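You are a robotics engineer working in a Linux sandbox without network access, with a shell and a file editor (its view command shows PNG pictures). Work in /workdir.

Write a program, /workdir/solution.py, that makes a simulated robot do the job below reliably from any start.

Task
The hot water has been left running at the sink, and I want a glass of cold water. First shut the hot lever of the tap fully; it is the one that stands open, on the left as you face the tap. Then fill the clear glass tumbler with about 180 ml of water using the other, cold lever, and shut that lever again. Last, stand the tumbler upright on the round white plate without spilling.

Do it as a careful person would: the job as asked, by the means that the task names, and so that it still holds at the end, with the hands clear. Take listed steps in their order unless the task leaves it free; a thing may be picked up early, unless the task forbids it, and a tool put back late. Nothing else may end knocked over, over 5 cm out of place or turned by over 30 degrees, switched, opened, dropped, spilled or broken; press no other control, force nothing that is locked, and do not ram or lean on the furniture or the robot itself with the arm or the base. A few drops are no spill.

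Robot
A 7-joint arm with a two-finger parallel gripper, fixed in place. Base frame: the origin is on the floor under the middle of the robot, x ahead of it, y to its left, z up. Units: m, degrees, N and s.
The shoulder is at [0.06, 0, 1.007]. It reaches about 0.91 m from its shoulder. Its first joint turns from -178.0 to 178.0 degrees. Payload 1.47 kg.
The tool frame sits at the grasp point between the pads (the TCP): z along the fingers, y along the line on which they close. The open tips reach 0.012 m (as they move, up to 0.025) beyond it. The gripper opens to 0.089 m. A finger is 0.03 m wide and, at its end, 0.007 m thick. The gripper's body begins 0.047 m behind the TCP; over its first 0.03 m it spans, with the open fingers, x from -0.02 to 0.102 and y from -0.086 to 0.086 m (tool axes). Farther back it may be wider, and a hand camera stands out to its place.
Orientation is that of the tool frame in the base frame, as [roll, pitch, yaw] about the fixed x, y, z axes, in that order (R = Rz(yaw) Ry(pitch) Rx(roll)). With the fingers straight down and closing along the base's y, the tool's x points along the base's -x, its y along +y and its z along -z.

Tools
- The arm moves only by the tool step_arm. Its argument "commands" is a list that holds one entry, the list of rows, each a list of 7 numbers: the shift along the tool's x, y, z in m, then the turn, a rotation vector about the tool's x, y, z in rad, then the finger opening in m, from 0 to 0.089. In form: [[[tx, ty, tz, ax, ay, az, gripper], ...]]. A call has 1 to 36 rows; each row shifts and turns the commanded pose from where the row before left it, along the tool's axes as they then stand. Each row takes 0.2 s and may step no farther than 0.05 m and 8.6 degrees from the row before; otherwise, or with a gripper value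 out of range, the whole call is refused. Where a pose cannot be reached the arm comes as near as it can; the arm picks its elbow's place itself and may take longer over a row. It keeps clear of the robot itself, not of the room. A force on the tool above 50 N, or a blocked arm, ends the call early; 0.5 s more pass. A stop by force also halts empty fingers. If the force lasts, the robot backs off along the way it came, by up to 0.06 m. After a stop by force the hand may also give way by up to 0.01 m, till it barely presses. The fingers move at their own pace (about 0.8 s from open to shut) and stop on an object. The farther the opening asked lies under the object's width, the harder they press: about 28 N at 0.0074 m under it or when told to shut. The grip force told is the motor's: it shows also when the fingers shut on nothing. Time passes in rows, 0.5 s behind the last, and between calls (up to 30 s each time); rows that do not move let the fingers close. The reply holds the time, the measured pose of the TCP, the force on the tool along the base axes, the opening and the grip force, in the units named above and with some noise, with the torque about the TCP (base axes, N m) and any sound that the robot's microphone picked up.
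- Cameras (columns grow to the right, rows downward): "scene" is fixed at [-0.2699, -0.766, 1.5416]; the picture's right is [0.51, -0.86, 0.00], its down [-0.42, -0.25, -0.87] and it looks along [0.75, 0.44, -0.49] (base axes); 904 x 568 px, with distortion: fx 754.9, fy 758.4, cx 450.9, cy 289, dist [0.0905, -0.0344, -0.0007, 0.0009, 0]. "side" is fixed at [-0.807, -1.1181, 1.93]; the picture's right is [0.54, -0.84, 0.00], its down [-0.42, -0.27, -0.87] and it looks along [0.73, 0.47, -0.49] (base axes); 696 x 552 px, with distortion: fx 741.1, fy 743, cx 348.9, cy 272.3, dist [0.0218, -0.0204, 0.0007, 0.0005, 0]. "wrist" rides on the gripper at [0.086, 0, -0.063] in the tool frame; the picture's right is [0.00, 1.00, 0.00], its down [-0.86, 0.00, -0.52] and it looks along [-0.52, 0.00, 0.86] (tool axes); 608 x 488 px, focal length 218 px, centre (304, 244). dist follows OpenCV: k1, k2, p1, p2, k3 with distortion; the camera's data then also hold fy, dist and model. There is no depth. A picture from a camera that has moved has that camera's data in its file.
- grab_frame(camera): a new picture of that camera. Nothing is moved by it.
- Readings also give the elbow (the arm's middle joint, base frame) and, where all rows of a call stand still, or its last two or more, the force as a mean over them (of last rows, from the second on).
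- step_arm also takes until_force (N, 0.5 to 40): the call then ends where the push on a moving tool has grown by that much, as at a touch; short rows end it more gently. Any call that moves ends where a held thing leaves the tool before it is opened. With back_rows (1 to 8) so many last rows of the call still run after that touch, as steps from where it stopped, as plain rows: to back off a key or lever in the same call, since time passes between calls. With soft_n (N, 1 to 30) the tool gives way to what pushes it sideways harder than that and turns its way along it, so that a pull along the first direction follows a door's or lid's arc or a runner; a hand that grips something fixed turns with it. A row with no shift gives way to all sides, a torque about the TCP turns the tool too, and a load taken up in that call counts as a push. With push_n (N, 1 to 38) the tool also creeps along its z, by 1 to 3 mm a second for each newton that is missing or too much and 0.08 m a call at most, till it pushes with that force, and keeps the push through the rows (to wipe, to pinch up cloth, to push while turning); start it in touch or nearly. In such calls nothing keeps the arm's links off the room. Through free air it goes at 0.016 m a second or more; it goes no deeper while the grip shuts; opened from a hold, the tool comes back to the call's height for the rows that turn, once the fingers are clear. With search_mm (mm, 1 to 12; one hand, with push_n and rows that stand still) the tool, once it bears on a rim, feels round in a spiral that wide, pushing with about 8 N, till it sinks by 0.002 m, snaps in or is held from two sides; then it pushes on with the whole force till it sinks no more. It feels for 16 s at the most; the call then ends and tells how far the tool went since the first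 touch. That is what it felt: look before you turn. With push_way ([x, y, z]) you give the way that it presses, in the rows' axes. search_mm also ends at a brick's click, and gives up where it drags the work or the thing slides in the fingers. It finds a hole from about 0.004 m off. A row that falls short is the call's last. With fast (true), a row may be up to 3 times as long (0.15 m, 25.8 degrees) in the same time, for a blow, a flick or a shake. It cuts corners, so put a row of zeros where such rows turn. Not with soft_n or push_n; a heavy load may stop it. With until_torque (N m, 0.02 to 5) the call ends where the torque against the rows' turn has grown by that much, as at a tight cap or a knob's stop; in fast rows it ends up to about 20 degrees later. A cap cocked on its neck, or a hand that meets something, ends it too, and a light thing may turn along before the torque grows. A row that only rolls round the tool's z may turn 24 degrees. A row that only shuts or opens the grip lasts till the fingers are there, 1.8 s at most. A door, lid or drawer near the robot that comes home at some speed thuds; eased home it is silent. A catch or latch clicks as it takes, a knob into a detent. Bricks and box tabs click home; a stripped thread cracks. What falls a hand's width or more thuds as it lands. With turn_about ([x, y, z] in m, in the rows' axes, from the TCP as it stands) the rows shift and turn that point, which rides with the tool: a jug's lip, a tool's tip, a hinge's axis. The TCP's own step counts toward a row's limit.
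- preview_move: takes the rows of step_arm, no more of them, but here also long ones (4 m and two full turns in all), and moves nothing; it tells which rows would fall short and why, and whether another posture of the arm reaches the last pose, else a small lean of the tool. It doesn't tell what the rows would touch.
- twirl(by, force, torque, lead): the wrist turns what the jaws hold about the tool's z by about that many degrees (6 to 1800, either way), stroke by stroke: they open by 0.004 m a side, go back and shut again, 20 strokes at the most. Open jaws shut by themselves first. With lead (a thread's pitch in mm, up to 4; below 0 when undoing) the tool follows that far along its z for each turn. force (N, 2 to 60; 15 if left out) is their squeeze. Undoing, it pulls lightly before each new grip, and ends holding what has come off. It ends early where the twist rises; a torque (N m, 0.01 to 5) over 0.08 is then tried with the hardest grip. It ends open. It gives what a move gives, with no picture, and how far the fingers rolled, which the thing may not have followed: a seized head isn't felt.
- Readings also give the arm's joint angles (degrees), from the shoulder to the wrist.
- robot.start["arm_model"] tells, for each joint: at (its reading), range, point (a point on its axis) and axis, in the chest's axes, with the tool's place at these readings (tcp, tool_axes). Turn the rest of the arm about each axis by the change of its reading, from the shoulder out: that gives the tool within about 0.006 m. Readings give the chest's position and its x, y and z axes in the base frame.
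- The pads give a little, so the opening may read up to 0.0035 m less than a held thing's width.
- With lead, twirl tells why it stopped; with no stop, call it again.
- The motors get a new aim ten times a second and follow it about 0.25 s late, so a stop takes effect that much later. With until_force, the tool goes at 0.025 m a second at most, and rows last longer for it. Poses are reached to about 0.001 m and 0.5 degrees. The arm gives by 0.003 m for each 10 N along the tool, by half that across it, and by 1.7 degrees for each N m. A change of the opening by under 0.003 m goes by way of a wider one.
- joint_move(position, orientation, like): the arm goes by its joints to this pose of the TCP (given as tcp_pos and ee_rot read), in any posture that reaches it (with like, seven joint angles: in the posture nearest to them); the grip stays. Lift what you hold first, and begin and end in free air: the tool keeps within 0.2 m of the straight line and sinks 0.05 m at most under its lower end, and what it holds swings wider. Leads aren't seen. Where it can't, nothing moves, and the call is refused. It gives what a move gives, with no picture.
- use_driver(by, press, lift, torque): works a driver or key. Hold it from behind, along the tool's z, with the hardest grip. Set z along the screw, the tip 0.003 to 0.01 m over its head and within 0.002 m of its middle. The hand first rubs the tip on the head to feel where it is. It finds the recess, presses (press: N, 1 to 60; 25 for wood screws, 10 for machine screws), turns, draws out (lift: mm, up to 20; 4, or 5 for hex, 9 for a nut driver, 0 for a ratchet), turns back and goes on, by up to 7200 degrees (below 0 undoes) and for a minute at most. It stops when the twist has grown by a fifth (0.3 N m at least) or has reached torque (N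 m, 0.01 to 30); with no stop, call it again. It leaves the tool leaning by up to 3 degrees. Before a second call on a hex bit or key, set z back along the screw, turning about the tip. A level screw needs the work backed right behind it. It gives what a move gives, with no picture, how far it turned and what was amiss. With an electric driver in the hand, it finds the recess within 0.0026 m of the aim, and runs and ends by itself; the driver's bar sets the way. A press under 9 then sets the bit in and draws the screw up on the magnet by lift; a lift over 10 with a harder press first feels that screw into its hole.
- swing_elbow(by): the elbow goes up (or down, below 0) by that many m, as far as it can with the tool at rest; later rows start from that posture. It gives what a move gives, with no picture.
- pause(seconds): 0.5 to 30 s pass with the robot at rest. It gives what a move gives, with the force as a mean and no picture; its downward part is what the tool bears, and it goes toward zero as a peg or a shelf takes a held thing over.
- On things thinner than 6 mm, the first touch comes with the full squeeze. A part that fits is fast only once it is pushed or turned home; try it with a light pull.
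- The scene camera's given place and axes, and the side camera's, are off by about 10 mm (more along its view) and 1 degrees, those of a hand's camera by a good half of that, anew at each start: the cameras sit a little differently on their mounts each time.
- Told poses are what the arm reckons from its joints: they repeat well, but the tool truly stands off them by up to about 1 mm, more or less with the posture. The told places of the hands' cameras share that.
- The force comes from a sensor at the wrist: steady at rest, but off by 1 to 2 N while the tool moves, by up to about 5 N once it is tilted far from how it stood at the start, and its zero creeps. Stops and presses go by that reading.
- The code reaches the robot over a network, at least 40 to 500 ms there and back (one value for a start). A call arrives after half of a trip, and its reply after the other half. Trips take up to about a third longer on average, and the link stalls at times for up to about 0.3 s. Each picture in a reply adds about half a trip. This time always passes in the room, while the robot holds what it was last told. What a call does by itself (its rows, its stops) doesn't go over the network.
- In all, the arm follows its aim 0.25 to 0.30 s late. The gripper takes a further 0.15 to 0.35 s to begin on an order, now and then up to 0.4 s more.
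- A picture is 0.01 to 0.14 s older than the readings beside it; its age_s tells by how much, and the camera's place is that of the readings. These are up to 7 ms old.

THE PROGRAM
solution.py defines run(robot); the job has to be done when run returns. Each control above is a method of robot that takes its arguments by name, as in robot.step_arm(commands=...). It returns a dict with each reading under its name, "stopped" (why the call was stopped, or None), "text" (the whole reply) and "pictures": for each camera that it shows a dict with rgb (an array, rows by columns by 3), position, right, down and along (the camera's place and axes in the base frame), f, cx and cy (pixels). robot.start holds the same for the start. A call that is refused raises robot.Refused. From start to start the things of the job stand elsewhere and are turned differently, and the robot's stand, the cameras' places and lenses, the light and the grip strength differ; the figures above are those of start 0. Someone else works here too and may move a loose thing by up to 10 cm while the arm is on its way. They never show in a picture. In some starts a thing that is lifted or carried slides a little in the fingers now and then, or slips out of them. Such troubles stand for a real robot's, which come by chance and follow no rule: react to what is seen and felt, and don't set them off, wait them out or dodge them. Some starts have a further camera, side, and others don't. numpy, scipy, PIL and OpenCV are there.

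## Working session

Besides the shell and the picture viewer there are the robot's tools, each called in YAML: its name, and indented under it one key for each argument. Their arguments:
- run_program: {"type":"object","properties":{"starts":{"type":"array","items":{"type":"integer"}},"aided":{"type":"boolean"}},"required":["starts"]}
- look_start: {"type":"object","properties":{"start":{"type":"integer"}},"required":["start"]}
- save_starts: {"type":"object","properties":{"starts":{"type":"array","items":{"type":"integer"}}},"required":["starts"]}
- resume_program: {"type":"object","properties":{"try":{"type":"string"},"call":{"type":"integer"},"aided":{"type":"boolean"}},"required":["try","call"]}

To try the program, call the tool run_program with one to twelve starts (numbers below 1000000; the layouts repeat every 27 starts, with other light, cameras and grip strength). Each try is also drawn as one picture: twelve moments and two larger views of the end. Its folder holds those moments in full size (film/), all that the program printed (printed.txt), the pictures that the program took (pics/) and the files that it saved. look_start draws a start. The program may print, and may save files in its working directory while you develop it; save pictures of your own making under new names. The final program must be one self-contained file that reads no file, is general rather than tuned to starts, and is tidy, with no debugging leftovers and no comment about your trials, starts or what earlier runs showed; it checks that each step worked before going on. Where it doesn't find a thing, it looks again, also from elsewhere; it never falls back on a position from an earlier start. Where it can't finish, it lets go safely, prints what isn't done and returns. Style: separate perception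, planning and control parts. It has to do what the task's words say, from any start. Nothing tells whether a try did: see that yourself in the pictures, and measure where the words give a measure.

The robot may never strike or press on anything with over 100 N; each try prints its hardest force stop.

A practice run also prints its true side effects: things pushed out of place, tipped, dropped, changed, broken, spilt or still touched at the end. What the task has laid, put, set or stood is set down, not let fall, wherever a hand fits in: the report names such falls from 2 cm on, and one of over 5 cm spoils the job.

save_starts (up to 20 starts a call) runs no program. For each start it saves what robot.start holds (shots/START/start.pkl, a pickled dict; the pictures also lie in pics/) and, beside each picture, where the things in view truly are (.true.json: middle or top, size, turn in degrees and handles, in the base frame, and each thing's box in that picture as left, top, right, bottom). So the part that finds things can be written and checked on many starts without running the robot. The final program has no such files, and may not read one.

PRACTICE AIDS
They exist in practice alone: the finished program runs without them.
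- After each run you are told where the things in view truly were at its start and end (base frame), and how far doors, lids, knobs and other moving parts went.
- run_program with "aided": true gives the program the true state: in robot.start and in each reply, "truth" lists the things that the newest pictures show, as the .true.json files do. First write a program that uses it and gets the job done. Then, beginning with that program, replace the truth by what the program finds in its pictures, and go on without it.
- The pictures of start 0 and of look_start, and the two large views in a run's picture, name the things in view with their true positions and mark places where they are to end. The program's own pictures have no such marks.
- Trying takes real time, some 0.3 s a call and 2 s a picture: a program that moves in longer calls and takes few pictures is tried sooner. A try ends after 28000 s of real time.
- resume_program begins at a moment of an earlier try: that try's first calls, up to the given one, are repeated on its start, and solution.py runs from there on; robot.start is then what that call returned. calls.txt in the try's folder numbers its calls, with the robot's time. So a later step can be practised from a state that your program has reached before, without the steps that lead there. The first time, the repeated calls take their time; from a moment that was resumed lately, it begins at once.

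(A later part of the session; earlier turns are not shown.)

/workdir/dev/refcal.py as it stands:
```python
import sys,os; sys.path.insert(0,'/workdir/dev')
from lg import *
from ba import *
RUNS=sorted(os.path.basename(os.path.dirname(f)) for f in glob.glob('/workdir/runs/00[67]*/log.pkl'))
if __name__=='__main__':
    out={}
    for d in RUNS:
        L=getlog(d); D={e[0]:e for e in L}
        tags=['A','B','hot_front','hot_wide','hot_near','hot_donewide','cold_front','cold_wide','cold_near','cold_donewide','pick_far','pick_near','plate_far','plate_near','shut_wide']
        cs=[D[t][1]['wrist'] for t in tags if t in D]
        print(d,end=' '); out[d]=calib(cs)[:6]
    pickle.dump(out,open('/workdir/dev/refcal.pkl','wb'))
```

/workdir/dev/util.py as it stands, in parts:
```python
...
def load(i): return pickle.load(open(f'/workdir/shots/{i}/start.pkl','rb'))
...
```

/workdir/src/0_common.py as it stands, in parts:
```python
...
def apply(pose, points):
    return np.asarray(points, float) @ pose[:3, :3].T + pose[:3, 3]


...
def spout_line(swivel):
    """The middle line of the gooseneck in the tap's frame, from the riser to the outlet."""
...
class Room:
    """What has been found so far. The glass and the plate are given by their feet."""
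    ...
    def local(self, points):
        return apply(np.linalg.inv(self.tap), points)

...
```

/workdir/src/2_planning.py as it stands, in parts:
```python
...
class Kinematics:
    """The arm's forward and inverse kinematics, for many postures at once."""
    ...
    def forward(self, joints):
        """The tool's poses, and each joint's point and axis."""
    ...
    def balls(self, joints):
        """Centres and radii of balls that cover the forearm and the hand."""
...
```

run_program:
  starts: [7,24]
  aided: true

```text
start 7: the program ran to its end; ended at 354 s after 214 calls; force stops 0; side effects: none; picture: runs/009_start7/film.png
truly, at the start (base frame, m): hot tap middle [0.454, -0.563, 0.977], turned to 60.0 degrees (shut 0.0, open 85.0); tumbler middle [0.481, -0.071, 0.96], turned -45.0 degrees; plate top [0.781, -0.274, 0.92], turned 39.0 degrees; twin lever tap spout middle [0.362, -0.561, 1.141], turned to 0.0 degrees (shut 0.0, open 60.0); cold tap middle [0.377, -0.666, 0.987], turned to 0.0 degrees (shut 0.0, open 85.0)
truly, at the end (base frame, m): hot tap middle [0.467, -0.576, 0.987], turned to 0.0 degrees (shut 0.0, open 85.0); tumbler middle [0.781, -0.273, 0.966], turned -96.0 degrees; plate top [0.781, -0.274, 0.92], turned 39.0 degrees; twin lever tap spout middle [0.362, -0.561, 1.141], turned to -0.0 degrees (shut 0.0, open 60.0)
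truly, parts that move: hot tap turns from 0 (shut) to 85 (open) degrees: 60 at the start, -0 to 60 on the way, 0 at the end; twin lever tap spout turns from 0 (shut) to 60 (open) degrees: 0 at the start, 0 to 0 on the way, -0 at the end; cold tap turns from 0 (shut) to 85 (open) degrees: 0 at the start, 0 to 20 on the way, -0 at the end; lamp switch slides from 0 (shut) to 3 (open) mm: -0 at the start, -0 to -0 on the way, -0 at the end
 0.0001 -0.0003] (np.float64(0.0003467199053802081), np.float64(0.2162615794682283)) [-0.4, 0.0, -1.2]
      stroke -0.14001004171287512 [0.0, 1.6, -1.1] stopped in row 8: the force on the tool changed by as much as was asked; the commanded pose now lies on the row's line, as far along as the tool got
      press -0.2633394279873986 [-0.7, 2.2, -0.7] stopped in row 6: the force on the tool changed by as much as was asked; the commanded pose now lies on the row's line, as far along as the tool got
38_set_lever 289.6 [ -90    6  -10  109   73   55 -102] [('hot ', 0.0, None), ('tumb', [0.479, -0.074, 0.96], 0), ('cold', -0.0, None)]
      lever seen 46.0 true -0.0
      lever -1 -0.0
39_close_in 298.3 [ 38 -77 -72 141  -5  52 -72] [('hot ', 0.0, None), ('tumb', [0.479, -0.074, 0.96], 0)]
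      glass 0.97 [1.]
40_close_in 301.3 [ 40 -77 -83 147  -9  44 -78] [('hot ', 0.0, None), ('tumb', [0.479, -0.074, 0.96], 0)]
      glass 0.82 [0.84]
41_close_in 305.9 [ 50 -75 -83 149  -9  32 -76] [('hot ', 0.0, None), ('tumb', [0.479, -0.074, 0.96], 0)]
42_check_hold 310.9 [ 50 -74 -82 148  -8  33 -75] [('hot ', 0.0, None), ('tumb', [0.479, -0.073, 0.971], 0)]
      hold 0.0012 [-0.2 -1. ] [-0.35   0.429  0.924] [-0.06, 0.6, -5.21]
      plate 0.08 [0.06]
      leg 315.7 None
43_check_hold 316.8 [ 64 -71 -87 135  -8  26 -74] [('hot ', 0.0, None), ('tumb', [0.558, -0.124, 0.971], 0)]
      hold 0.0014 [-0.4 -1. ] [-0.257  0.449  0.924] [-0.23, 0.66, -5.16]
      plate 0.68 [0.47]
      leg 321.5 None
44_check_hold 322.6 [ 77 -70 -92 120  -8  22 -72] [('hot ', 0.0, None), ('tumb', [0.637, -0.177, 0.971], 0)]
      hold 0.0011 [-0.5 -0.8] [-0.163  0.468  0.924] [-0.23, 0.66, -5.29]
      plate 0.63 [0.43]
      leg 327.5 None
45_check_hold 328.6 [ 91 -68 -97 101  -7  22 -68] [('hot ', 0.0, None), ('tumb', [0.716, -0.23, 0.991], 0)]
      hold 0.0012 [-0.4 -0.7] [-0.07   0.486  0.944] [-0.17, 0.4, -5.3]
      plate 0.78 [0.55]
      leg 332.6 None
46_check_hold 333.7 [ 105  -70 -103   83   -7   23  -66] [('hot ', 0.0, None), ('tumb', [0.781, -0.273, 0.991], 1)]
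      hold 0.0022 [-0.4 -0.2] [0.007 0.502 0.944] [-0.26, 0.62, -5.37]
      plate 0.38 [0.24]
      down [-0.      0.0002  0.0014]
47_stand 345.9 [ 89 -65 -96  93  -7  28 -64] [('hot ', 0.0, None), ('tumb', [0.781, -0.273, 0.966], 0)]
      plate 0.93 [0.75]
      glass 0.97 [0.97]
48_serve 353.3 [ 24 -65 -17 126 -50  92  48] [('hot ', 0.0, None), ('tumb', [0.781, -0.273, 0.966], 0)]
Done.
cpu 21.308706787 time 353.3

start 24: the program ran to its end; ended at 301 s after 153 calls; force stops 0; side effects: sink tap spout was changed; picture: runs/009_start24/film.png
truly, at the start (base frame, m): hot tap middle [0.595, -0.493, 0.977], turned to 60.0 degrees (shut 0.0, open 85.0); tumbler middle [0.622, 0.0, 0.96], turned -45.0 degrees; plate top [0.851, -0.117, 0.92], turned 128.0 degrees
truly, at the end (base frame, m): hot tap middle [0.608, -0.505, 0.987], turned to -0.0 degrees (shut 0.0, open 85.0); tumbler middle [0.85, -0.116, 0.966], turned -53.0 degrees; plate top [0.851, -0.117, 0.92], turned 128.0 degrees; twin lever tap spout middle [0.512, -0.482, 1.141], turned to -8.2 degrees (shut 0.0, open 60.0)
truly, parts that move: hot tap turns from 0 (shut) to 85 (open) degrees: 60 at the start, -0 to 60 on the way, -0 at the end; twin lever tap spout turns from 0 (shut) to 60 (open) degrees: 0 at the start, -8.2 to 0 on the way, -8.2 at the end; cold tap turns from 0 (shut) to 85 (open) degrees: 0 at the start, 0 to 21.1 on the way, -0 at the end; lamp switch slides from 0 (shut) to 3 (open) mm: -0 at the start, -0 to -0 on the way, -0 at the end
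7 [ 0.0004 -0.0009  0.0003] (np.float64(0.0010453453796433305), np.float64(0.3860252507372785)) [0.0, -3.1, -0.6]
      stroke -2.557980890267972 [1.3, -1.4, -0.1] stopped in row 9: the force on the tool changed by as much as was asked; the commanded pose now lies on the row's line, as far along as the tool got
      press -2.6198743483259697 [-1.5, 4.3, -0.1] stopped in row 5: the force on the tool changed by as much as was asked; the commanded pose now lies on the row's line, as far along as the tool got
25_set_lever 232.5 [ -83    0    3  116   76   44 -100] [('hot ', -0.0, None), ('tumb', [0.623, 0.0, 0.96], 0), ('cold', -0.0, None)]
      lever seen 45.0 true -0.0
      lever -1 -0.0
   refused joint_move it found no way there; nothing moved
   refused joint_move it found no way there; nothing moved
   refused joint_move it found no way there; nothing moved
   refused joint_move it found no way there; nothing moved
26_close_in 249.2 [ 19  -7  10 131 -80  65 119] [('hot ', -0.0, None), ('tumb', [0.623, 0.0, 0.96], 0)]
      glass 0.93 [1.]
27_close_in 252.9 [ 17   2   9 133 -88  63 131] [('hot ', -0.0, None), ('tumb', [0.623, 0.0, 0.96], 0)]
      glass 0.78 [0.87]
28_close_in 258.3 [ 13   6   5 128 -94  57 130] [('hot ', -0.0, None), ('tumb', [0.623, 0.0, 0.96], 0)]
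29_check_hold 263.4 [ 13   5   5 128 -93  57 128] [('hot ', -0.0, None), ('tumb', [0.623, 0.0, 0.972], 0)]
      hold 0.001 [-0.3  0.4] [-0.345  0.431  0.924] [0.16, -0.65, -5.08]
      plate 1.0 [1.]
      leg 268.7 None
30_check_hold 270.0 [  7  15   0 113 -98  47 124] [('hot ', -0.0, None), ('tumb', [0.708, -0.044, 0.98], 0)]
      hold 0.001 [-0.1  0.1] [-0.254  0.46   0.933] [-0.07, -0.29, -5.19]
      plate 0.93 [0.91]
      leg 275.4 None
31_check_hold 276.6 [  2  28  -2  93 -96  37 115] [('hot ', -0.0, None), ('tumb', [0.794, -0.087, 0.992], 0)]
      hold 0.0012 [-0.1  0.2] [-0.163  0.49   0.944] [-0.21, -0.33, -4.95]
      plate 0.78 [0.5]
      leg 280.6 None
32_check_hold 281.9 [ -2  39  -1  77 -93  32 107] [('hot ', -0.0, None), ('tumb', [0.85, -0.116, 0.992], 0)]
      hold 0.0011 [-0.3  0.2] [-0.103  0.509  0.945] [0.03, -0.43, -5.0]
      plate 0.3 [0.29]
      down [ 0.0003 -0.0002 -0.0004]
33_stand 296.4 [  3  23  -1  94 -92  37 109] [('hot ', -0.0, None), ('tumb', [0.85, -0.116, 0.966], 0)]
      plate 0.94 [0.66]
      glass 1.0 [1.]
34_serve 300.7 [ 19 -38 -14 118 -41  76  56] [('hot ', -0.0, None), ('tumb', [0.85, -0.116, 0.966], 0)]
Done.
cpu 17.880230257 time 300.7
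```

```bash
cd /workdir; cut -c1-210 runs/009_start7/printed.txt | head -125
```

```text
1_survey 7.0 [ -96  -38   15  104 -148  -78  147] [('hot ', 60.0, None), ('tumb', [0.481, -0.071, 0.96], 0)]
      sink 0.97
2_survey 12.8 [-29 -40   3 147 -62  34  78] [('hot ', 60.0, None), ('tumb', [0.481, -0.071, 0.96], 0), ('cold', 0.0, None)]
3_survey 18.8 [ 16 -69 -82 100 -20  49 -57] [('hot ', 60.0, None), ('tumb', [0.481, -0.071, 0.96], 0), ('cold', 0.0, None)]
      sink 0.99
      swivel seen 0.0
      lever seen 55.0 true 60.0
      lever seen 3.0 true 0.0
      glass 1.0 [1.]
      plate 1.0 [1.]
      gripped 0.0133 [0.0004 0.0006 0.    ] (np.float64(0.0007447784532349627), np.float64(0.27494909264808237)) [-0.3, -0.6, -0.9]
      stroke 4.565905422775556 [-1.3, -0.1, 0.1] stopped in row 18: the force on the tool changed by as much as was asked; the commanded pose now lies on the row's line, as far along as the tool got
      press 4.376608699762928 [-4.4, 1.6, 2.7] stopped in row 6: the force on the tool changed by as much as was asked; the commanded pose now lies on the row's line, as far along as the tool got
4_set_lever 48.9 [ 12 -77 -77 112 -51  38 -26] [('hot ', 0.0, None), ('tumb', [0.481, -0.071, 0.96], 0), ('cold', 0.0, None)]
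      lever seen 2.0 true 0.0
      lever 1 0.0
      gripped 0.0127 [0.0002 0.0002 0.0005] (np.float64(0.0005889056806900557), np.float64(0.10702480138999111)) [-0.3, 0.9, -0.5]
      stroke 20.058809009159855 [2.2, -5.0, 0.4] None
5_set_lever 71.9 [ -78    6  -22  109   74   56 -102] [('hot ', 0.0, None), ('tumb', [0.481, -0.071, 0.96], 0), ('cold', 19.9, None)]
      lever seen 22.0 true 19.9
      lever -1 19.9
6_close_in 79.3 [ 39 -76 -72 141  -4  51 -73] [('hot ', 0.0, None), ('tumb', [0.481, -0.071, 0.96], 0)]
      glass 1.0 [0.95]
7_close_in 82.2 [ 41 -76 -83 147  -8  43 -80] [('hot ', 0.0, None), ('tumb', [0.481, -0.071, 0.96], 0)]
      glass 0.85 [0.94]
8_close_in 86.8 [ 51 -74 -83 149  -7  31 -77] [('hot ', 0.0, None), ('tumb', [0.481, -0.071, 0.96], 0)]
9_check_hold 91.0 [ 50 -74 -81 149  -7  32 -76] [('hot ', 0.0, None), ('tumb', [0.48, -0.07, 0.96], 0)]
      hold 0.0141 [ 0.5 -1.2] [-0.351  0.432  0.913] [0.86, -1.04, 1.53]
      plate 0.08 [0.01]
      down [ 0.0001  0.0004 -0.0011]
10_close_in 107.7 [ -35  -13  -19  135   62   88 -124] [('hot ', 0.0, None), ('tumb', [0.479, -0.067, 0.96], 0)]
      glass 0.99 [1.]
11_close_in 110.6 [ -32   -6  -18  141   67   82 -135] [('hot ', 0.0, None), ('tumb', [0.479, -0.067, 0.96], 0)]
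      glass 0.68 [0.74]
12_close_in 115.3 [ -27   -8  -12  143   74   75 -133] [('hot ', 0.0, None), ('tumb', [0.479, -0.067, 0.96], 0)]
13_check_hold 119.2 [ -27   -9  -12  142   74   75 -131] [('hot ', 0.0, None), ('tumb', [0.479, -0.066, 0.972], 0)]
      hold -0.0003 [ 0.7 -1.7] [-0.355  0.435  0.926] [0.56, 0.32, -3.45]
      plate 0.09 [0.06]
      leg 121.1 stopped in row 3: the force on the tool changed by as much as was asked; the commanded pose now lies on the row's line, as far along as the tool got
14_check_hold 122.2 [ -28  -11  -13  144   74   74 -131] [('hot ', 0.0, None), ('tumb', [0.47, -0.08, 0.96], 0)]
      hold 0.0129 [ 0.5 -1. ] [-0.351  0.418  0.914] [0.35, -0.52, -0.17]
      plate 0.23 [0.14]
      down [ 0.0009  0.0001 -0.0004]
15_close_in 137.1 [ -34  -15  -22  137   61   88 -124] [('hot ', 0.0, None), ('tumb', [0.469, -0.078, 0.96], 0)]
      glass 0.99 [0.97]
16_close_in 140.1 [ -32   -8  -21  142   66   82 -135] [('hot ', 0.0, None), ('tumb', [0.469, -0.078, 0.96], 0)]
      glass 0.74 [0.78]
17_close_in 144.7 [ -26   -9  -15  144   73   75 -133] [('hot ', 0.0, None), ('tumb', [0.469, -0.078, 0.96], 0)]
18_check_hold 148.9 [ -26  -11  -15  144   73   75 -131] [('hot ', 0.0, None), ('tumb', [0.468, -0.077, 0.972], 0)]
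      hold 0.0003 [ 0.7 -2.1] [-0.355  0.419  0.926] [0.35, -0.05, -3.61]
      plate 0.1 [0.02]
      leg 152.6 stopped in row 9: the force on the tool changed by as much as was asked; the commanded pose now lies on the row's line, as far along as the tool got
19_check_hold 153.7 [ -34  -17  -16  150   73   71 -130] [('hot ', 0.0, None), ('tumb', [0.435, -0.129, 0.962], 3)]
      hold 0.012 [1.9 1.4] [-0.339  0.356  0.915] [0.22, 0.24, 1.08]
      plate 0.79 [0.58]
      down [ 0.0007 -0.0006  0.0014]
20_close_in 168.2 [ -43  -18  -23  139   58   89 -124] [('hot ', 0.0, None), ('tumb', [0.434, -0.131, 0.962], 3)]
      glass 1.0 [1.]
21_close_in 171.1 [ -40  -11  -22  145   63   82 -135] [('hot ', 0.0, None), ('tumb', [0.434, -0.131, 0.962], 3)]
      glass 0.76 [1.]
22_close_in 175.8 [ -35  -12  -16  147   72   75 -133] [('hot ', 0.0, None), ('tumb', [0.434, -0.131, 0.962], 3)]
23_check_hold 179.9 [ -35  -14  -16  147   71   75 -131] [('hot ', 0.0, None), ('tumb', [0.434, -0.129, 0.974], 3)]
      hold -0.001 [ 1.9 -0.1] [-0.342  0.357  0.927] [0.34, 0.11, -3.42]
      plate 0.7 [0.5]
      leg 184.6 None
24_check_hold 185.7 [ -42  -21  -22  152   72   68 -128] [('hot ', 0.0, None), ('tumb', [0.383, -0.208, 0.973], 3)]
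      hold -0.001 [1.5 0.6] [-0.32   0.265  0.927] [-0.25, 0.36, -3.67]
      plate 1.0 [1.]
      leg 190.5 None
25_check_hold 191.6 [ -50  -24  -24  154   76   60 -127] [('hot ', 0.0, None), ('tumb', [0.332, -0.289, 0.973], 3), ('cold', 19.9, None)]
      hold -0.0013 [ 0.8 -0. ] [-0.298  0.173  0.927] [-0.19, 0.12, -3.58]
      plate 1.0 [1.]
      leg 196.2 None
26_check_hold 197.4 [ -53  -23  -27  153   85   50 -128] [('hot ', 0.0, None), ('tumb', [0.28, -0.368, 0.973], 3), ('cold', 19.9, None)]
      hold -0.0011 [ 0.8 -0.3] [-0.278  0.08   0.927] [-0.08, -0.14, -3.28]
      plate 0.99 [1.]
      leg 202.0 None
27_check_hold 203.1 [ -54  -17  -28  148  102   39 -133] [('hot ', 0.0, None), ('tumb', [0.23, -0.447, 0.973], 3), ('cold', 19.9, None)]
      hold -0.0015 [ 1.1 -1. ] [-0.259 -0.012  0.928] [-0.28, -0.03, -3.4]
      plate 0.9 [0.58]
28_check_hold 208.9 [ -54  -17  -28  148  102   39 -133] [('hot ', 0.0, None), ('tumb', [0.23, -0.447, 0.973], 3), ('cold', 19.9, None)]
      hold -0.0015 [ 1.  -0.9] [-0.258 -0.012  0.927] [-0.16, -0.16, -3.99]
      volume 3.0 50.182115960841884
29_check_hold 217.7 [ -53  -17  -28  148  102   39 -133] [('hot ', 0.0, None), ('tumb', [0.23, -0.447, 0.973], 3), ('cold', 19.9, None)]
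      hold -0.0015 [ 0.9 -0.9] [-0.258 -0.012  0.927] [-0.13, -0.21, -4.64]
      volume 9.0 137.02594025073577
30_check_hold 223.2 [ -53  -17  -29  148  101   39 -133] [('hot ', 0.0, None), ('tumb', [0.23, -0.447, 0.973], 3), ('cold', 19.9, None)]
      hold -0.0013 [ 0.8 -0.9] [-0.258 -0.012  0.927] [0.15, -0.22, -5.05]
      volume 11.8 177.80370371369924
The glass holds 178 ml.
31_check_hold 224.6 [ -53  -17  -29  148  101   39 -133] [('hot ', 0.0, None), ('tumb', [0.23, -0.447, 0.973], 3), ('cold', 19.9, None)]
      hold -0.0013 [ 0.8 -0.9] [-0.258 -0.012  0.927] [0.05, -0.18, -5.01]
      plate 0.9 [0.61]
      leg 229.3 None
32_check_hold 230.4 [ -53  -25  -24  155   91   44 -129] [('hot ', 0.0, None), ('tumb', [0.282, -0.368, 0.973], 3), ('cold', 19.9, None)]
      hold -0.0011 [ 0.9 -0.6] [-0.277  0.081  0.927] [-0.13, -0.05, -5.43]
      plate 0.99 [1.]
      leg 235.0 None
33_check_hold 236.1 [ -49  -30  -21  159   85   49 -126] [('hot ', 0.0, None), ('tumb', [0.335, -0.29, 0.973], 3), ('cold', 19.9, None)]
      hold -0.0015 [ 0.7 -0.2] [-0.295  0.174  0.927] [-0.18, 0.42, -5.33]
      plate 1.0 [1.]
      leg 240.8 None
34_check_hold 241.9 [ -42  -30  -16  160   83   54 -126] [('hot ', 0.0, None), ('tumb', [0.387, -0.211, 0.973], 3), ('cold', 19.9, None)]
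      hold -0.0014 [ 1.9 -0.2] [-0.316  0.265  0.927] [-0.3, 0.39, -5.3]
      plate 0.99 [1.]
      leg 246.6 None
35_check_hold 247.7 [ -34  -26  -11  157   85   57 -127] [('hot ', 0.0, None), ('tumb', [0.439, -0.133, 0.973], 3)]
      hold -0.0013 [ 1.7 -0.1] [-0.334  0.358  0.927] [0.01, 0.48, -5.33]
      plate 0.98 [1.]
      leg 251.4 None
36_check_hold 252.6 [ -28  -19   -7  152   86   60 -129] [('hot ', 0.0, None), ('tumb', [0.479, -0.074, 0.973], 3)]
      hold -0.0013 [ 1.7 -0.2] [-0.349  0.428  0.927] [0.21, 0.47, -5.16]
      plate 0.55 [0.42]
      down [ 0.0002 -0.0005 -0.0004]
37_stand 264.2 [ -36  -31  -16  151   68   72 -117] [('hot ', 0.0, None), ('tumb', [0.479, -0.074, 0.96], 0)]
      plate 1.0 [0.75]
      glass 1.0 [0.97]
      gripped 0.0127 [-0.0002  0.0001 -0.0003] (np.float64(0.0003467199053802081), np.float64(0.2162615794682283)) [-0.4, 0.0, -1.2]
      stroke -0.14001004171287512 [0.0, 1.6, -1.1] stopped in row 8: the force on the tool changed by as much as was asked; the commanded pose now lies on the row's line, as far along as the tool got
      press -0.2633394279873986 [-0.7, 2.2, -0.7] stopped in row 6: the force on the tool changed by as much as was asked; the commanded pose now lies on the row's line, as far along as the tool got
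38_set_lever 289.6 [ -90    6  -10  109   73   55 -102] [('hot ', 0.0, None), ('tumb', [0.479, -0.074, 0.96], 0), ('cold', -0.0, None)]
      lever seen 46.0 true -0.0
      lever -1 -0.0
39_close_in 298.3 [ 38 -77 -72 141  -5  52 -72] [('hot ', 0.0, None), ('tumb', [0.479, -0.074, 0.96], 0)]
      glass 0.97 [1.]
```

```bash
cd /workdir; cut -c1-210 runs/009_start24/printed.txt | head -90; python3 - <<'E'
import pickle
L=pickle.load(open('/workdir/runs/009_start24/log.pkl','rb'))
for e in L: print(e[0],[t.get('now') for t in e[2] if 'spout' in t['name']],end=' ')
E
```

```text
   refused joint_move it found no way there; nothing moved
   refused joint_move it found no way there; nothing moved
   refused joint_move it found no way there; nothing moved
   refused joint_move it found no way there; nothing moved
   refused joint_move it found no way there; nothing moved
1_survey 8.1 [-41 -51  16 127   8  63   6] [('hot ', 60.0, None), ('tumb', [0.622, 0.0, 0.96], 0)]
      sink 0.93
2_survey 14.0 [-22 -10  14 120 -67  48  93] [('hot ', 60.0, None), ('tumb', [0.622, 0.0, 0.96], 0), ('cold', 0.0, None)]
3_survey 19.6 [ 11 -50 -78 128 -11  17 -45] [('hot ', 60.0, None), ('tumb', [0.622, 0.0, 0.96], 0), ('cold', 0.0, None)]
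      sink 0.95
      swivel seen 0.0
      lever seen 54.0 true 60.0
      lever seen 2.0 true 0.0
      glass 1.0 [1.]
      plate 1.0 [1.]
      gripped 0.0131 [-0.0003  0.      0.0003] (np.float64(0.0004125486417113472), np.float64(0.2273081564557072)) [0.5, -0.1, -0.4]
      stroke -6.938883532209541 [-1.8, 0.1, 1.1] stopped in row 19: the force on the tool changed by as much as was asked; the commanded pose now lies on the row's line, as far along as the tool got
      press -6.938883532209541 [-3.9, 1.0, 0.4] stopped in row 5: the force on the tool changed by as much as was asked; the commanded pose now lies on the row's line, as far along as the tool got
4_set_lever 53.4 [ 17 -71 -77 124 -53  28 -16] [('hot ', -0.0, None), ('tumb', [0.622, 0.0, 0.96], 0), ('cold', 0.0, None)]
      lever seen 2.0 true -0.0
      lever 1 -0.0
      gripped 0.0127 [ 0.0005 -0.0012  0.0002] (np.float64(0.0012798936007939225), np.float64(0.1772609589521902)) [0.0, -2.4, -0.1]
      stroke 21.272234251482242 [2.0, -6.7, -0.6] None
5_set_lever 78.8 [-68  -8  -9 125  78  34 -98] [('hot ', -0.0, None), ('tumb', [0.622, 0.0, 0.96], 0), ('cold', 20.9, None)]
      lever seen 20.0 true 20.9
      lever -1 20.9
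6_close_in 88.0 [ 75 -59 -84 120  12  46 -85] [('hot ', -0.0, None), ('tumb', [0.622, 0.0, 0.96], 0)]
      glass 0.93 [1.]
7_close_in 91.6 [ 80 -63 -92 124  10  38 -91] [('hot ', -0.0, None), ('tumb', [0.622, 0.0, 0.96], 0)]
      glass 0.81 [1.]
8_close_in 96.9 [ 89 -63 -93 123  10  30 -89] [('hot ', -0.0, None), ('tumb', [0.622, 0.0, 0.96], 0)]
9_check_hold 102.1 [ 89 -62 -92 123  11  31 -88] [('hot ', -0.0, None), ('tumb', [0.623, 0.0, 0.972], 0)]
      hold 0.0016 [-0.1 -0.8] [-0.346  0.433  0.924] [-0.21, -0.15, -2.81]
      plate 0.46 [0.31]
      leg 107.4 None
10_check_hold 108.7 [ 68 -61 -85 138  12  20 -86] [('hot ', -0.0, None), ('tumb', [0.571, -0.08, 0.972], 0)]
      hold 0.0012 [ 0.1 -0.9] [-0.326  0.34   0.925] [-0.16, -0.28, -2.99]
      plate 1.0 [0.86]
      leg 113.9 None
11_check_hold 115.2 [ 49 -62 -80 148  13  12 -84] [('hot ', -0.0, None), ('tumb', [0.519, -0.16, 0.972], 0), ('cold', 20.9, None)]
      hold 0.0016 [-0.1 -0.9] [-0.306  0.247  0.925] [-0.17, -0.26, -3.09]
      plate 1.0 [1.]
      leg 120.4 None
12_check_hold 121.8 [ 34 -62 -78 153  14   6 -82] [('hot ', -0.0, None), ('tumb', [0.467, -0.241, 0.972], 0), ('cold', 20.9, None)]
      hold 0.0014 [-1.8 -0.4] [-0.285  0.154  0.925] [0.12, -0.47, -2.95]
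      plate 1.0 [1.]
      leg 127.0 None
13_check_hold 128.3 [ 24 -62 -77 155  14  -2 -80] [('hot ', -0.0, None), ('tumb', [0.415, -0.322, 0.972], 0), ('cold', 20.9, None)]
      hold 0.0017 [-1.7  0. ] [-0.264  0.059  0.924] [0.25, -0.46, -3.16]
      plate 1.0 [1.]
      leg 133.2 None
14_check_hold 134.5 [ 20 -60 -78 154  15 -10 -77] [('hot ', -0.0, None), ('tumb', [0.367, -0.395, 0.972], 0), ('cold', 20.9, None)]
      hold 0.0015 [-1.7  0.2] [-0.246 -0.027  0.925] [0.14, -0.39, -3.45]
      plate 0.99 [0.81]
15_check_hold 141.0 [ 20 -60 -79 154  14 -10 -76] [('hot ', -0.0, None), ('tumb', [0.367, -0.395, 0.972], 0), ('cold', 20.9, None)]
      hold 0.0016 [-1.7  0. ] [-0.246 -0.028  0.925] [0.09, -0.45, -3.57]
      volume 3.0 46.405182114819496
16_check_hold 150.4 [ 20 -60 -79 154  13 -10 -75] [('hot ', -0.0, None), ('tumb', [0.367, -0.395, 0.973], 0), ('cold', 20.9, None)]
      hold 0.0016 [-1.7 -0.2] [-0.247 -0.027  0.925] [0.21, -0.75, -4.48]
      volume 9.0 147.2038089327615
17_check_hold 155.9 [ 20 -60 -79 154  12 -10 -74] [('hot ', -0.0, None), ('tumb', [0.366, -0.395, 0.973], 0), ('cold', 20.9, None)]
      hold 0.0017 [-1.7 -0.2] [-0.247 -0.028  0.925] [0.17, -0.5, -4.99]
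      volume 11.0 177.61505940840343
The glass holds 178 ml.
18_check_hold 157.7 [ 20 -60 -79 154  12 -10 -74] [('hot ', -0.0, None), ('tumb', [0.366, -0.395, 0.973], 0), ('cold', 20.9, None)]
      hold 0.0017 [-1.7 -0.3] [-0.247 -0.027  0.925] [0.13, -0.56, -4.92]
      plate 0.99 [0.81]
      leg 162.9 None
19_check_hold 164.2 [ 25 -61 -77 157  10  -7 -74] [('hot ', -0.0, None), ('tumb', [0.419, -0.315, 0.972], 0), ('cold', 20.9, None)]
      hold 0.0015 [-1.2 -0. ] [-0.266  0.066  0.925] [-0.09, -0.41, -4.87]
      plate 1.0 [1.]
      leg 169.5 None
20_check_hold 170.8 [ 35 -62 -77 157   9  -4 -75] [('hot ', -0.0, None), ('tumb', [0.47, -0.234, 0.972], 0), ('cold', 20.9, None)]
      hold 0.0015 [-1.3 -0.3] [-0.287  0.16   0.924] [-0.32, -0.47, -4.77]
      plate 1.0 [1.]
      leg 176.0 None
21_check_hold 177.3 [ 50 -62 -80 154   8  -2 -75] [('hot ', -0.0, None), ('tumb', [0.523, -0.154, 0.971], 0), ('cold', 20.9, None)]
      hold 0.0017 [-0.4 -1.1] [-0.308  0.254  0.924] [-0.29, -0.53, -4.74]
      plate 1.0 [1.]
      leg 182.5 None
22_check_hold 183.8 [ 68 -62 -84 146   7   1 -76] [('hot ', -0.0, None), ('tumb', [0.574, -0.074, 0.971], 0)]
      hold 0.0014 [-0.3 -0.8] [-0.328  0.347  0.924] [-0.24, -0.45, -4.92]
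      plate 1.0 [1.]
      leg 188.8 None
23_check_hold 190.1 [ 85 -62 -88 136   6   7 -77] [('hot ', -0.0, None), ('tumb', [0.622, 0.0, 0.97], 0)]
      hold 0.0015 [-0.1 -0.9] [-0.347  0.433  0.923] [-0.53, -0.25, -4.75]
      plate 0.81 [0.56]
      down [ 0.0005 -0.0003  0.0001]
24_stand 203.5 [ 65 -62 -76 138   5  23 -73] [('hot ', -0.0, None), ('tumb', [0.623, 0.0, 0.96], 0)]
      plate 1.0 [1.]
start [] 1_survey [0.0] 2_survey [0.0] 3_survey [0.0] 4_set_lever [0.0] 5_set_lever [0.0] 6_close_in [0.0] 7_close_in [] 8_close_in [] 9_check_hold [] 10_check_hold [0.0] 11_check_hold [0.0] 12_check_hold [0.0] 13_check_hold [0.0] 14_check_hold [0.0] 15_check_hold [0.0] 16_check_hold [0.0] 17_check_hold [0.0] 18_check_hold [0.0] 19_check_hold [0.0] 20_check_hold [0.0] 21_check_hold [0.0] 22_check_hold [0.0] 23_check_hold [] 24_stand [0.0] 25_set_lever [0.0] 26_close_in [] 27_close_in [] 28_close_in [] 29_check_hold [] 30_check_hold [] 31_check_hold [] 32_check_hold [] 33_stand [] 34_serve [-8.2] 
```

```bash
cd /workdir; grep -n "" runs/009_start24/calls.txt | sed -n '108,128p' | cut -c1-330; cat > dev/t_j.py <<'E'
from lib import *
L=pickle.load(open('/workdir/runs/009_start24/log.pkl','rb')); D={e[0]:e for e in L}
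K=Kinematics(L[0][3]); r=D['25_set_lever'][4][1]; room=Room(**r)
a=np.array(D['25_set_lever'][3]['joint angles']); b=np.array(D['26_close_in'][3]['joint angles'])
tr=a+np.linspace(0,1,21)[:,None]*(b-a); T=K.forward(tr)[0]; C,R=K.balls(tr); sp=spout_line(0)
for t,c in zip(T,C):
    d=np.linalg.norm(room.local(c)[:,None]-sp,axis=-1).min(1)-R-.01
    f=apply(t,[[0,.05,.01],[0,-.05,.01],[0,.08,-.04],[0,-.08,-.04]]); df=np.linalg.norm(room.local(f)[:,None]-sp,axis=-1).min(1)-.01
    print(room.local(t[:3,3]),d.min().round(3),d.argmin(),df.round(3))
E
cd dev; python3 t_j.py
```

```text
108:108 232.8 s grab_frame
109:109 240.6 s joint_move
110:110 246.3 s joint_move
111:111 247.9 s step_arm
112:112 249.2 s pause
113:113 249.6 s grab_frame
114:114 251.6 s step_arm
115:115 252.9 s pause
116:116 253.2 s grab_frame
117:117 257.0 s step_arm
118:118 258.3 s pause
119:119 258.7 s grab_frame
120:120 260.7 s step_arm
121:121 262.1 s step_arm
122:122 263.4 s pause
123:123 263.7 s grab_frame
124:124 268.7 s step_arm
125:125 270.0 s pause
126:126 270.3 s grab_frame
127:127 275.4 s step_arm
128:128 276.6 s pause
[-0.1996 -0.2106  1.0897] 0.162 9 [0.247 0.151 0.288 0.146]
[-0.1904 -0.1525  1.0724] 0.111 9 [0.19  0.094 0.231 0.096]
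[-0.1887 -0.0972  1.055 ] 0.065 9 [0.14  0.048 0.178 0.057]
[-0.1933 -0.0457  1.0381] 0.03 9 [0.104 0.039 0.131 0.046]
[-0.2032  0.0012  1.0218] -0.003 14 [0.089 0.074 0.096 0.072]
[-0.2169  0.043   1.0067] 0.004 14 [0.097 0.116 0.077 0.112]
[-0.2333  0.0796  0.993 ] 0.022 10 [0.118 0.158 0.079 0.153]
[-0.2509  0.111   0.9811] 0.052 10 [0.143 0.196 0.094 0.193]
[-0.2687  0.1379  0.9713] 0.088 8 [0.167 0.23  0.115 0.23 ]
[-0.2855  0.1609  0.9639] 0.118 8 [0.188 0.26  0.137 0.264]
[-0.3008  0.181   0.959 ] 0.148 8 [0.207 0.286 0.159 0.295]
[-0.3141  0.1993  0.9569] 0.176 8 [0.223 0.307 0.181 0.322]
[-0.3254  0.2171  0.9576] 0.204 8 [0.237 0.325 0.203 0.347]
[-0.3349  0.2355  0.9612] 0.232 8 [0.252 0.341 0.227 0.369]
[-0.3432  0.2554  0.9677] 0.261 8 [0.268 0.356 0.252 0.39 ]
[-0.3513  0.2777  0.977 ] 0.29 8 [0.286 0.373 0.279 0.411]
[-0.3603  0.303   0.9889] 0.32 8 [0.307 0.392 0.307 0.435]
[-0.3715  0.3313  1.0033] 0.352 8 [0.333 0.416 0.337 0.462]
[-0.3862  0.3626  1.0198] 0.385 8 [0.363 0.446 0.369 0.494]
[-0.4057  0.3962  1.0381] 0.419 8 [0.398 0.483 0.403 0.531]
[-0.4312  0.4311  1.0579] 0.455 8 [0.438 0.525 0.439 0.572]
```

View /workdir/runs/009_start24/film.png

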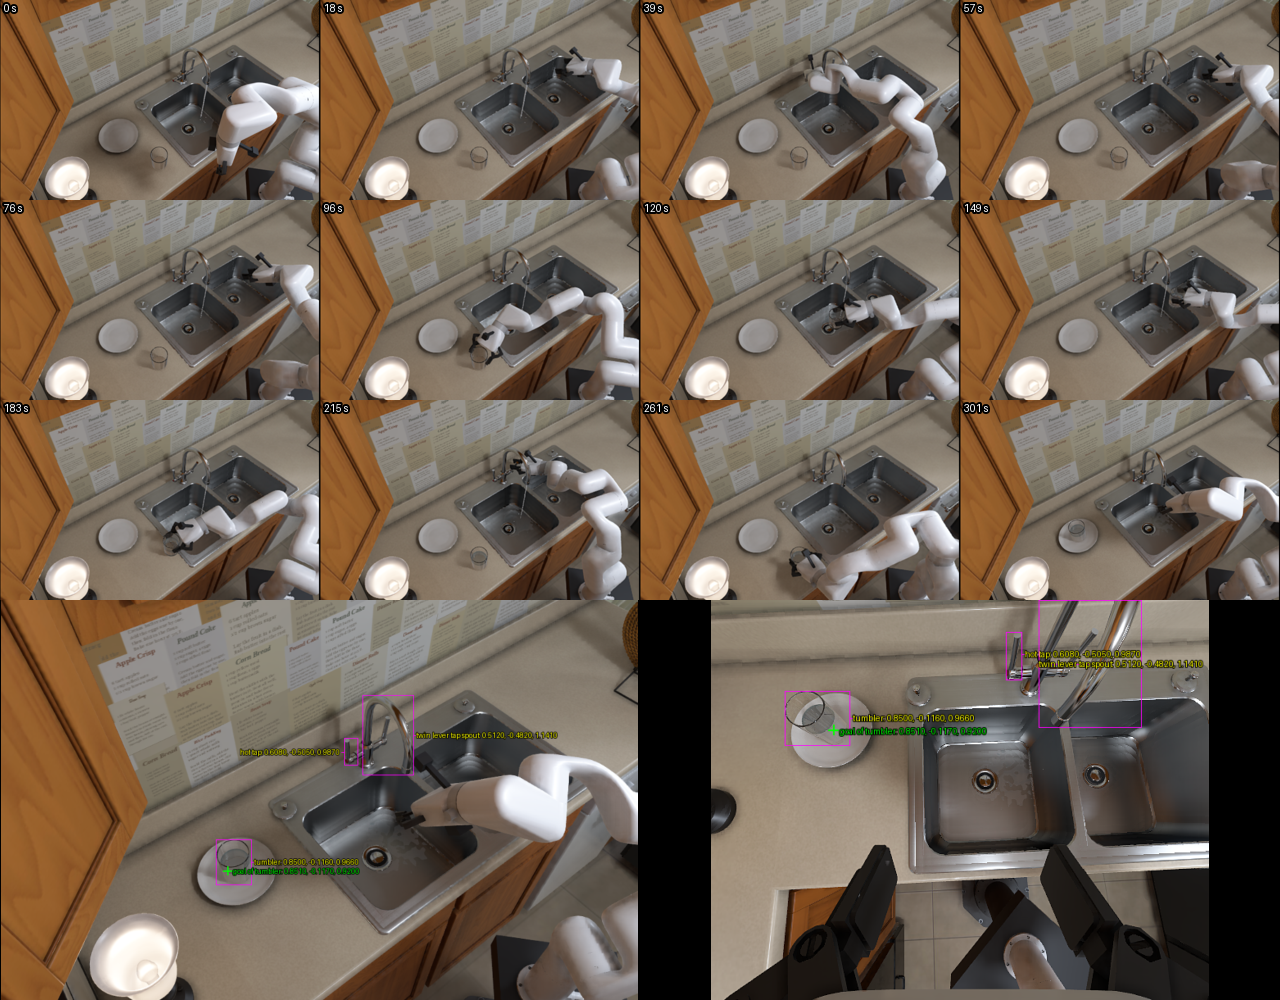

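```bash
cd /workdir; wc -l src/*.py; cat src/0_common.py
```

```text
  135 src/0_common.py
  442 src/1_perception.py
  355 src/2_planning.py
   80 src/3_arm.py
  356 src/4_job.py
 1368 total
"""Shut the hot lever, draw 180 ml of cold water into the tumbler and stand it on the plate.

With one hand the tumbler is dipped under a gentle stream, left on the counter while the
cold lever is shut, and then carried to the plate.

Poses are 4 x 4 matrices in the base frame. The tap's frame has its origin on the floor
under the riser, x towards the wall and y to the left as one faces the tap.
"""
from dataclasses import dataclass, field

import cv2
import numpy as np
from scipy.ndimage import gaussian_filter1d, map_coordinates
from scipy.optimize import least_squares
from scipy.spatial.transform import Rotation

UP = np.array([0.0, 0.0, 1.0])


class Trouble(Exception):
    """A step could not be done."""


# ======================================================================================
# Geometry, and the shapes of the things
# ======================================================================================

WORKTOP = 0.914                                   # height of the counter
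DECK = 0.916                                      # height of the sink's rim
SINK_RIM = (-0.458, 0.049, -0.492, 0.328)         # x from, x to, y from, y to (tap's frame)
BASINS = ((-0.420, -0.052, -0.066, 0.288), (-0.420, -0.052, -0.452, -0.091))
COUNTER_FRONT, COUNTER_CORNER, WALL = -0.480, 0.585, 0.100

HOT, COLD = 1, -1                                 # the side of the tap that a lever is on
LEVER_AXIS_HEIGHT = 0.966
LEVER_HANDLE, LEVER_LENGTH = 0.066, 0.086
ROD_RADII = (0.0045, 0.0065)                      # at a lever's root and at its tip
SPOUT_REACH, SPOUT_RADIUS, OUTLET_HEIGHT = 0.190, 0.012, 1.090

GLASS_RADIUS, GLASS_HEIGHT = 0.0385, 0.092
RIM_RADIUS, RIM_HEIGHT = 0.0391, 0.0913           # the glass's dark lip
FLOOR_RADIUS, FLOOR_HEIGHT = 0.0332, 0.0125       # its floor inside
MOUTH_RADIUS = 0.0380                             # inside, at the top
PLATE_RADIUS, PLATE_RIM_HEIGHT, PLATE_WELL_HEIGHT = 0.100, 0.020, 0.006


def unit(v):
    return v / np.maximum(np.linalg.norm(v, axis=-1, keepdims=True), 1e-12)


def pose_of(position=(0, 0, 0), rotation=np.eye(3)):
    pose = np.eye(4)
    pose[:3, :3], pose[:3, 3] = rotation, position
    return pose


def turn(vector):
    return Rotation.from_rotvec(vector).as_matrix()


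def yawed(x, y, yaw, z=0.0):
    return pose_of((x, y, z), turn(yaw * UP))


def apply(pose, points):
    return np.asarray(points, float) @ pose[:3, :3].T + pose[:3, 3]


def shifted(pose, by):
    return pose_of(pose[:3, 3] + by, pose[:3, :3])


def backed(pose, distance):
    """The pose drawn back along the fingers."""
    return shifted(pose, -distance * pose[:3, 2])


def level_ahead(pose):
    return unit(pose[:3, 2] * [1, 1, 0])


def gap(a, b):
    """The shift (m) and the turn (degrees) between two poses."""
    angle = Rotation.from_matrix(a[:3, :3].T @ b[:3, :3]).magnitude()
    return np.linalg.norm(b[:3, 3] - a[:3, 3]), np.degrees(angle)


def blend(a, b, shares):
    """Poses on the straight way from a to b."""
    shares = np.asarray(shares, float)[:, None]
    vector = Rotation.from_matrix(a[:3, :3].T @ b[:3, :3]).as_rotvec()
    poses = np.tile(np.eye(4), (len(shares), 1, 1))
    poses[:, :3, :3] = a[:3, :3] @ turn(shares * vector)
    poses[:, :3, 3] = a[:3, 3] + shares * (b[:3, 3] - a[:3, 3])
    return poses


def lever_point(side, angle, radius):
    """A point on a lever's rod in the tap's frame; angle is 0 degrees when it is shut."""
    angle, radius = np.radians(angle), np.asarray(radius, float)
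    splay = 0.072 + 0.12 * (radius - LEVER_HANDLE)
    return np.stack([-radius * np.sin(angle), side * splay,
                     LEVER_AXIS_HEIGHT + radius * np.cos(angle)], -1)


def spout_line(swivel):
    """The middle line of the gooseneck in the tap's frame, from the riser to the outlet."""
    bend, arc = SPOUT_REACH / 2, np.linspace(0, np.pi, 25)
    out = np.r_[np.zeros(10), bend * (1 - np.cos(arc)), np.full(3, SPOUT_REACH)]
    height = np.r_[np.linspace(1.012, 1.115, 10), 1.125 + bend * np.sin(arc),
                   np.linspace(1.115, OUTLET_HEIGHT, 3)]
    swivel = np.radians(swivel)
    return np.stack([-out * np.cos(swivel), -out * np.sin(swivel), height], -1)


@dataclass
class Room:
    """What has been found so far. The glass and the plate are given by their feet."""
    tap: np.ndarray
    swivel: float = 0.0
    levers: dict = field(default_factory=dict)
    glass: np.ndarray = None
    home: np.ndarray = None           # where the glass stood at first
    plate: np.ndarray = None

    def local(self, points):
        return apply(np.linalg.inv(self.tap), points)

    def outlet(self):
        return apply(self.tap, spout_line(self.swivel)[-1])

    def worktop(self):
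        return WORKTOP + self.tap[2, 3]
```

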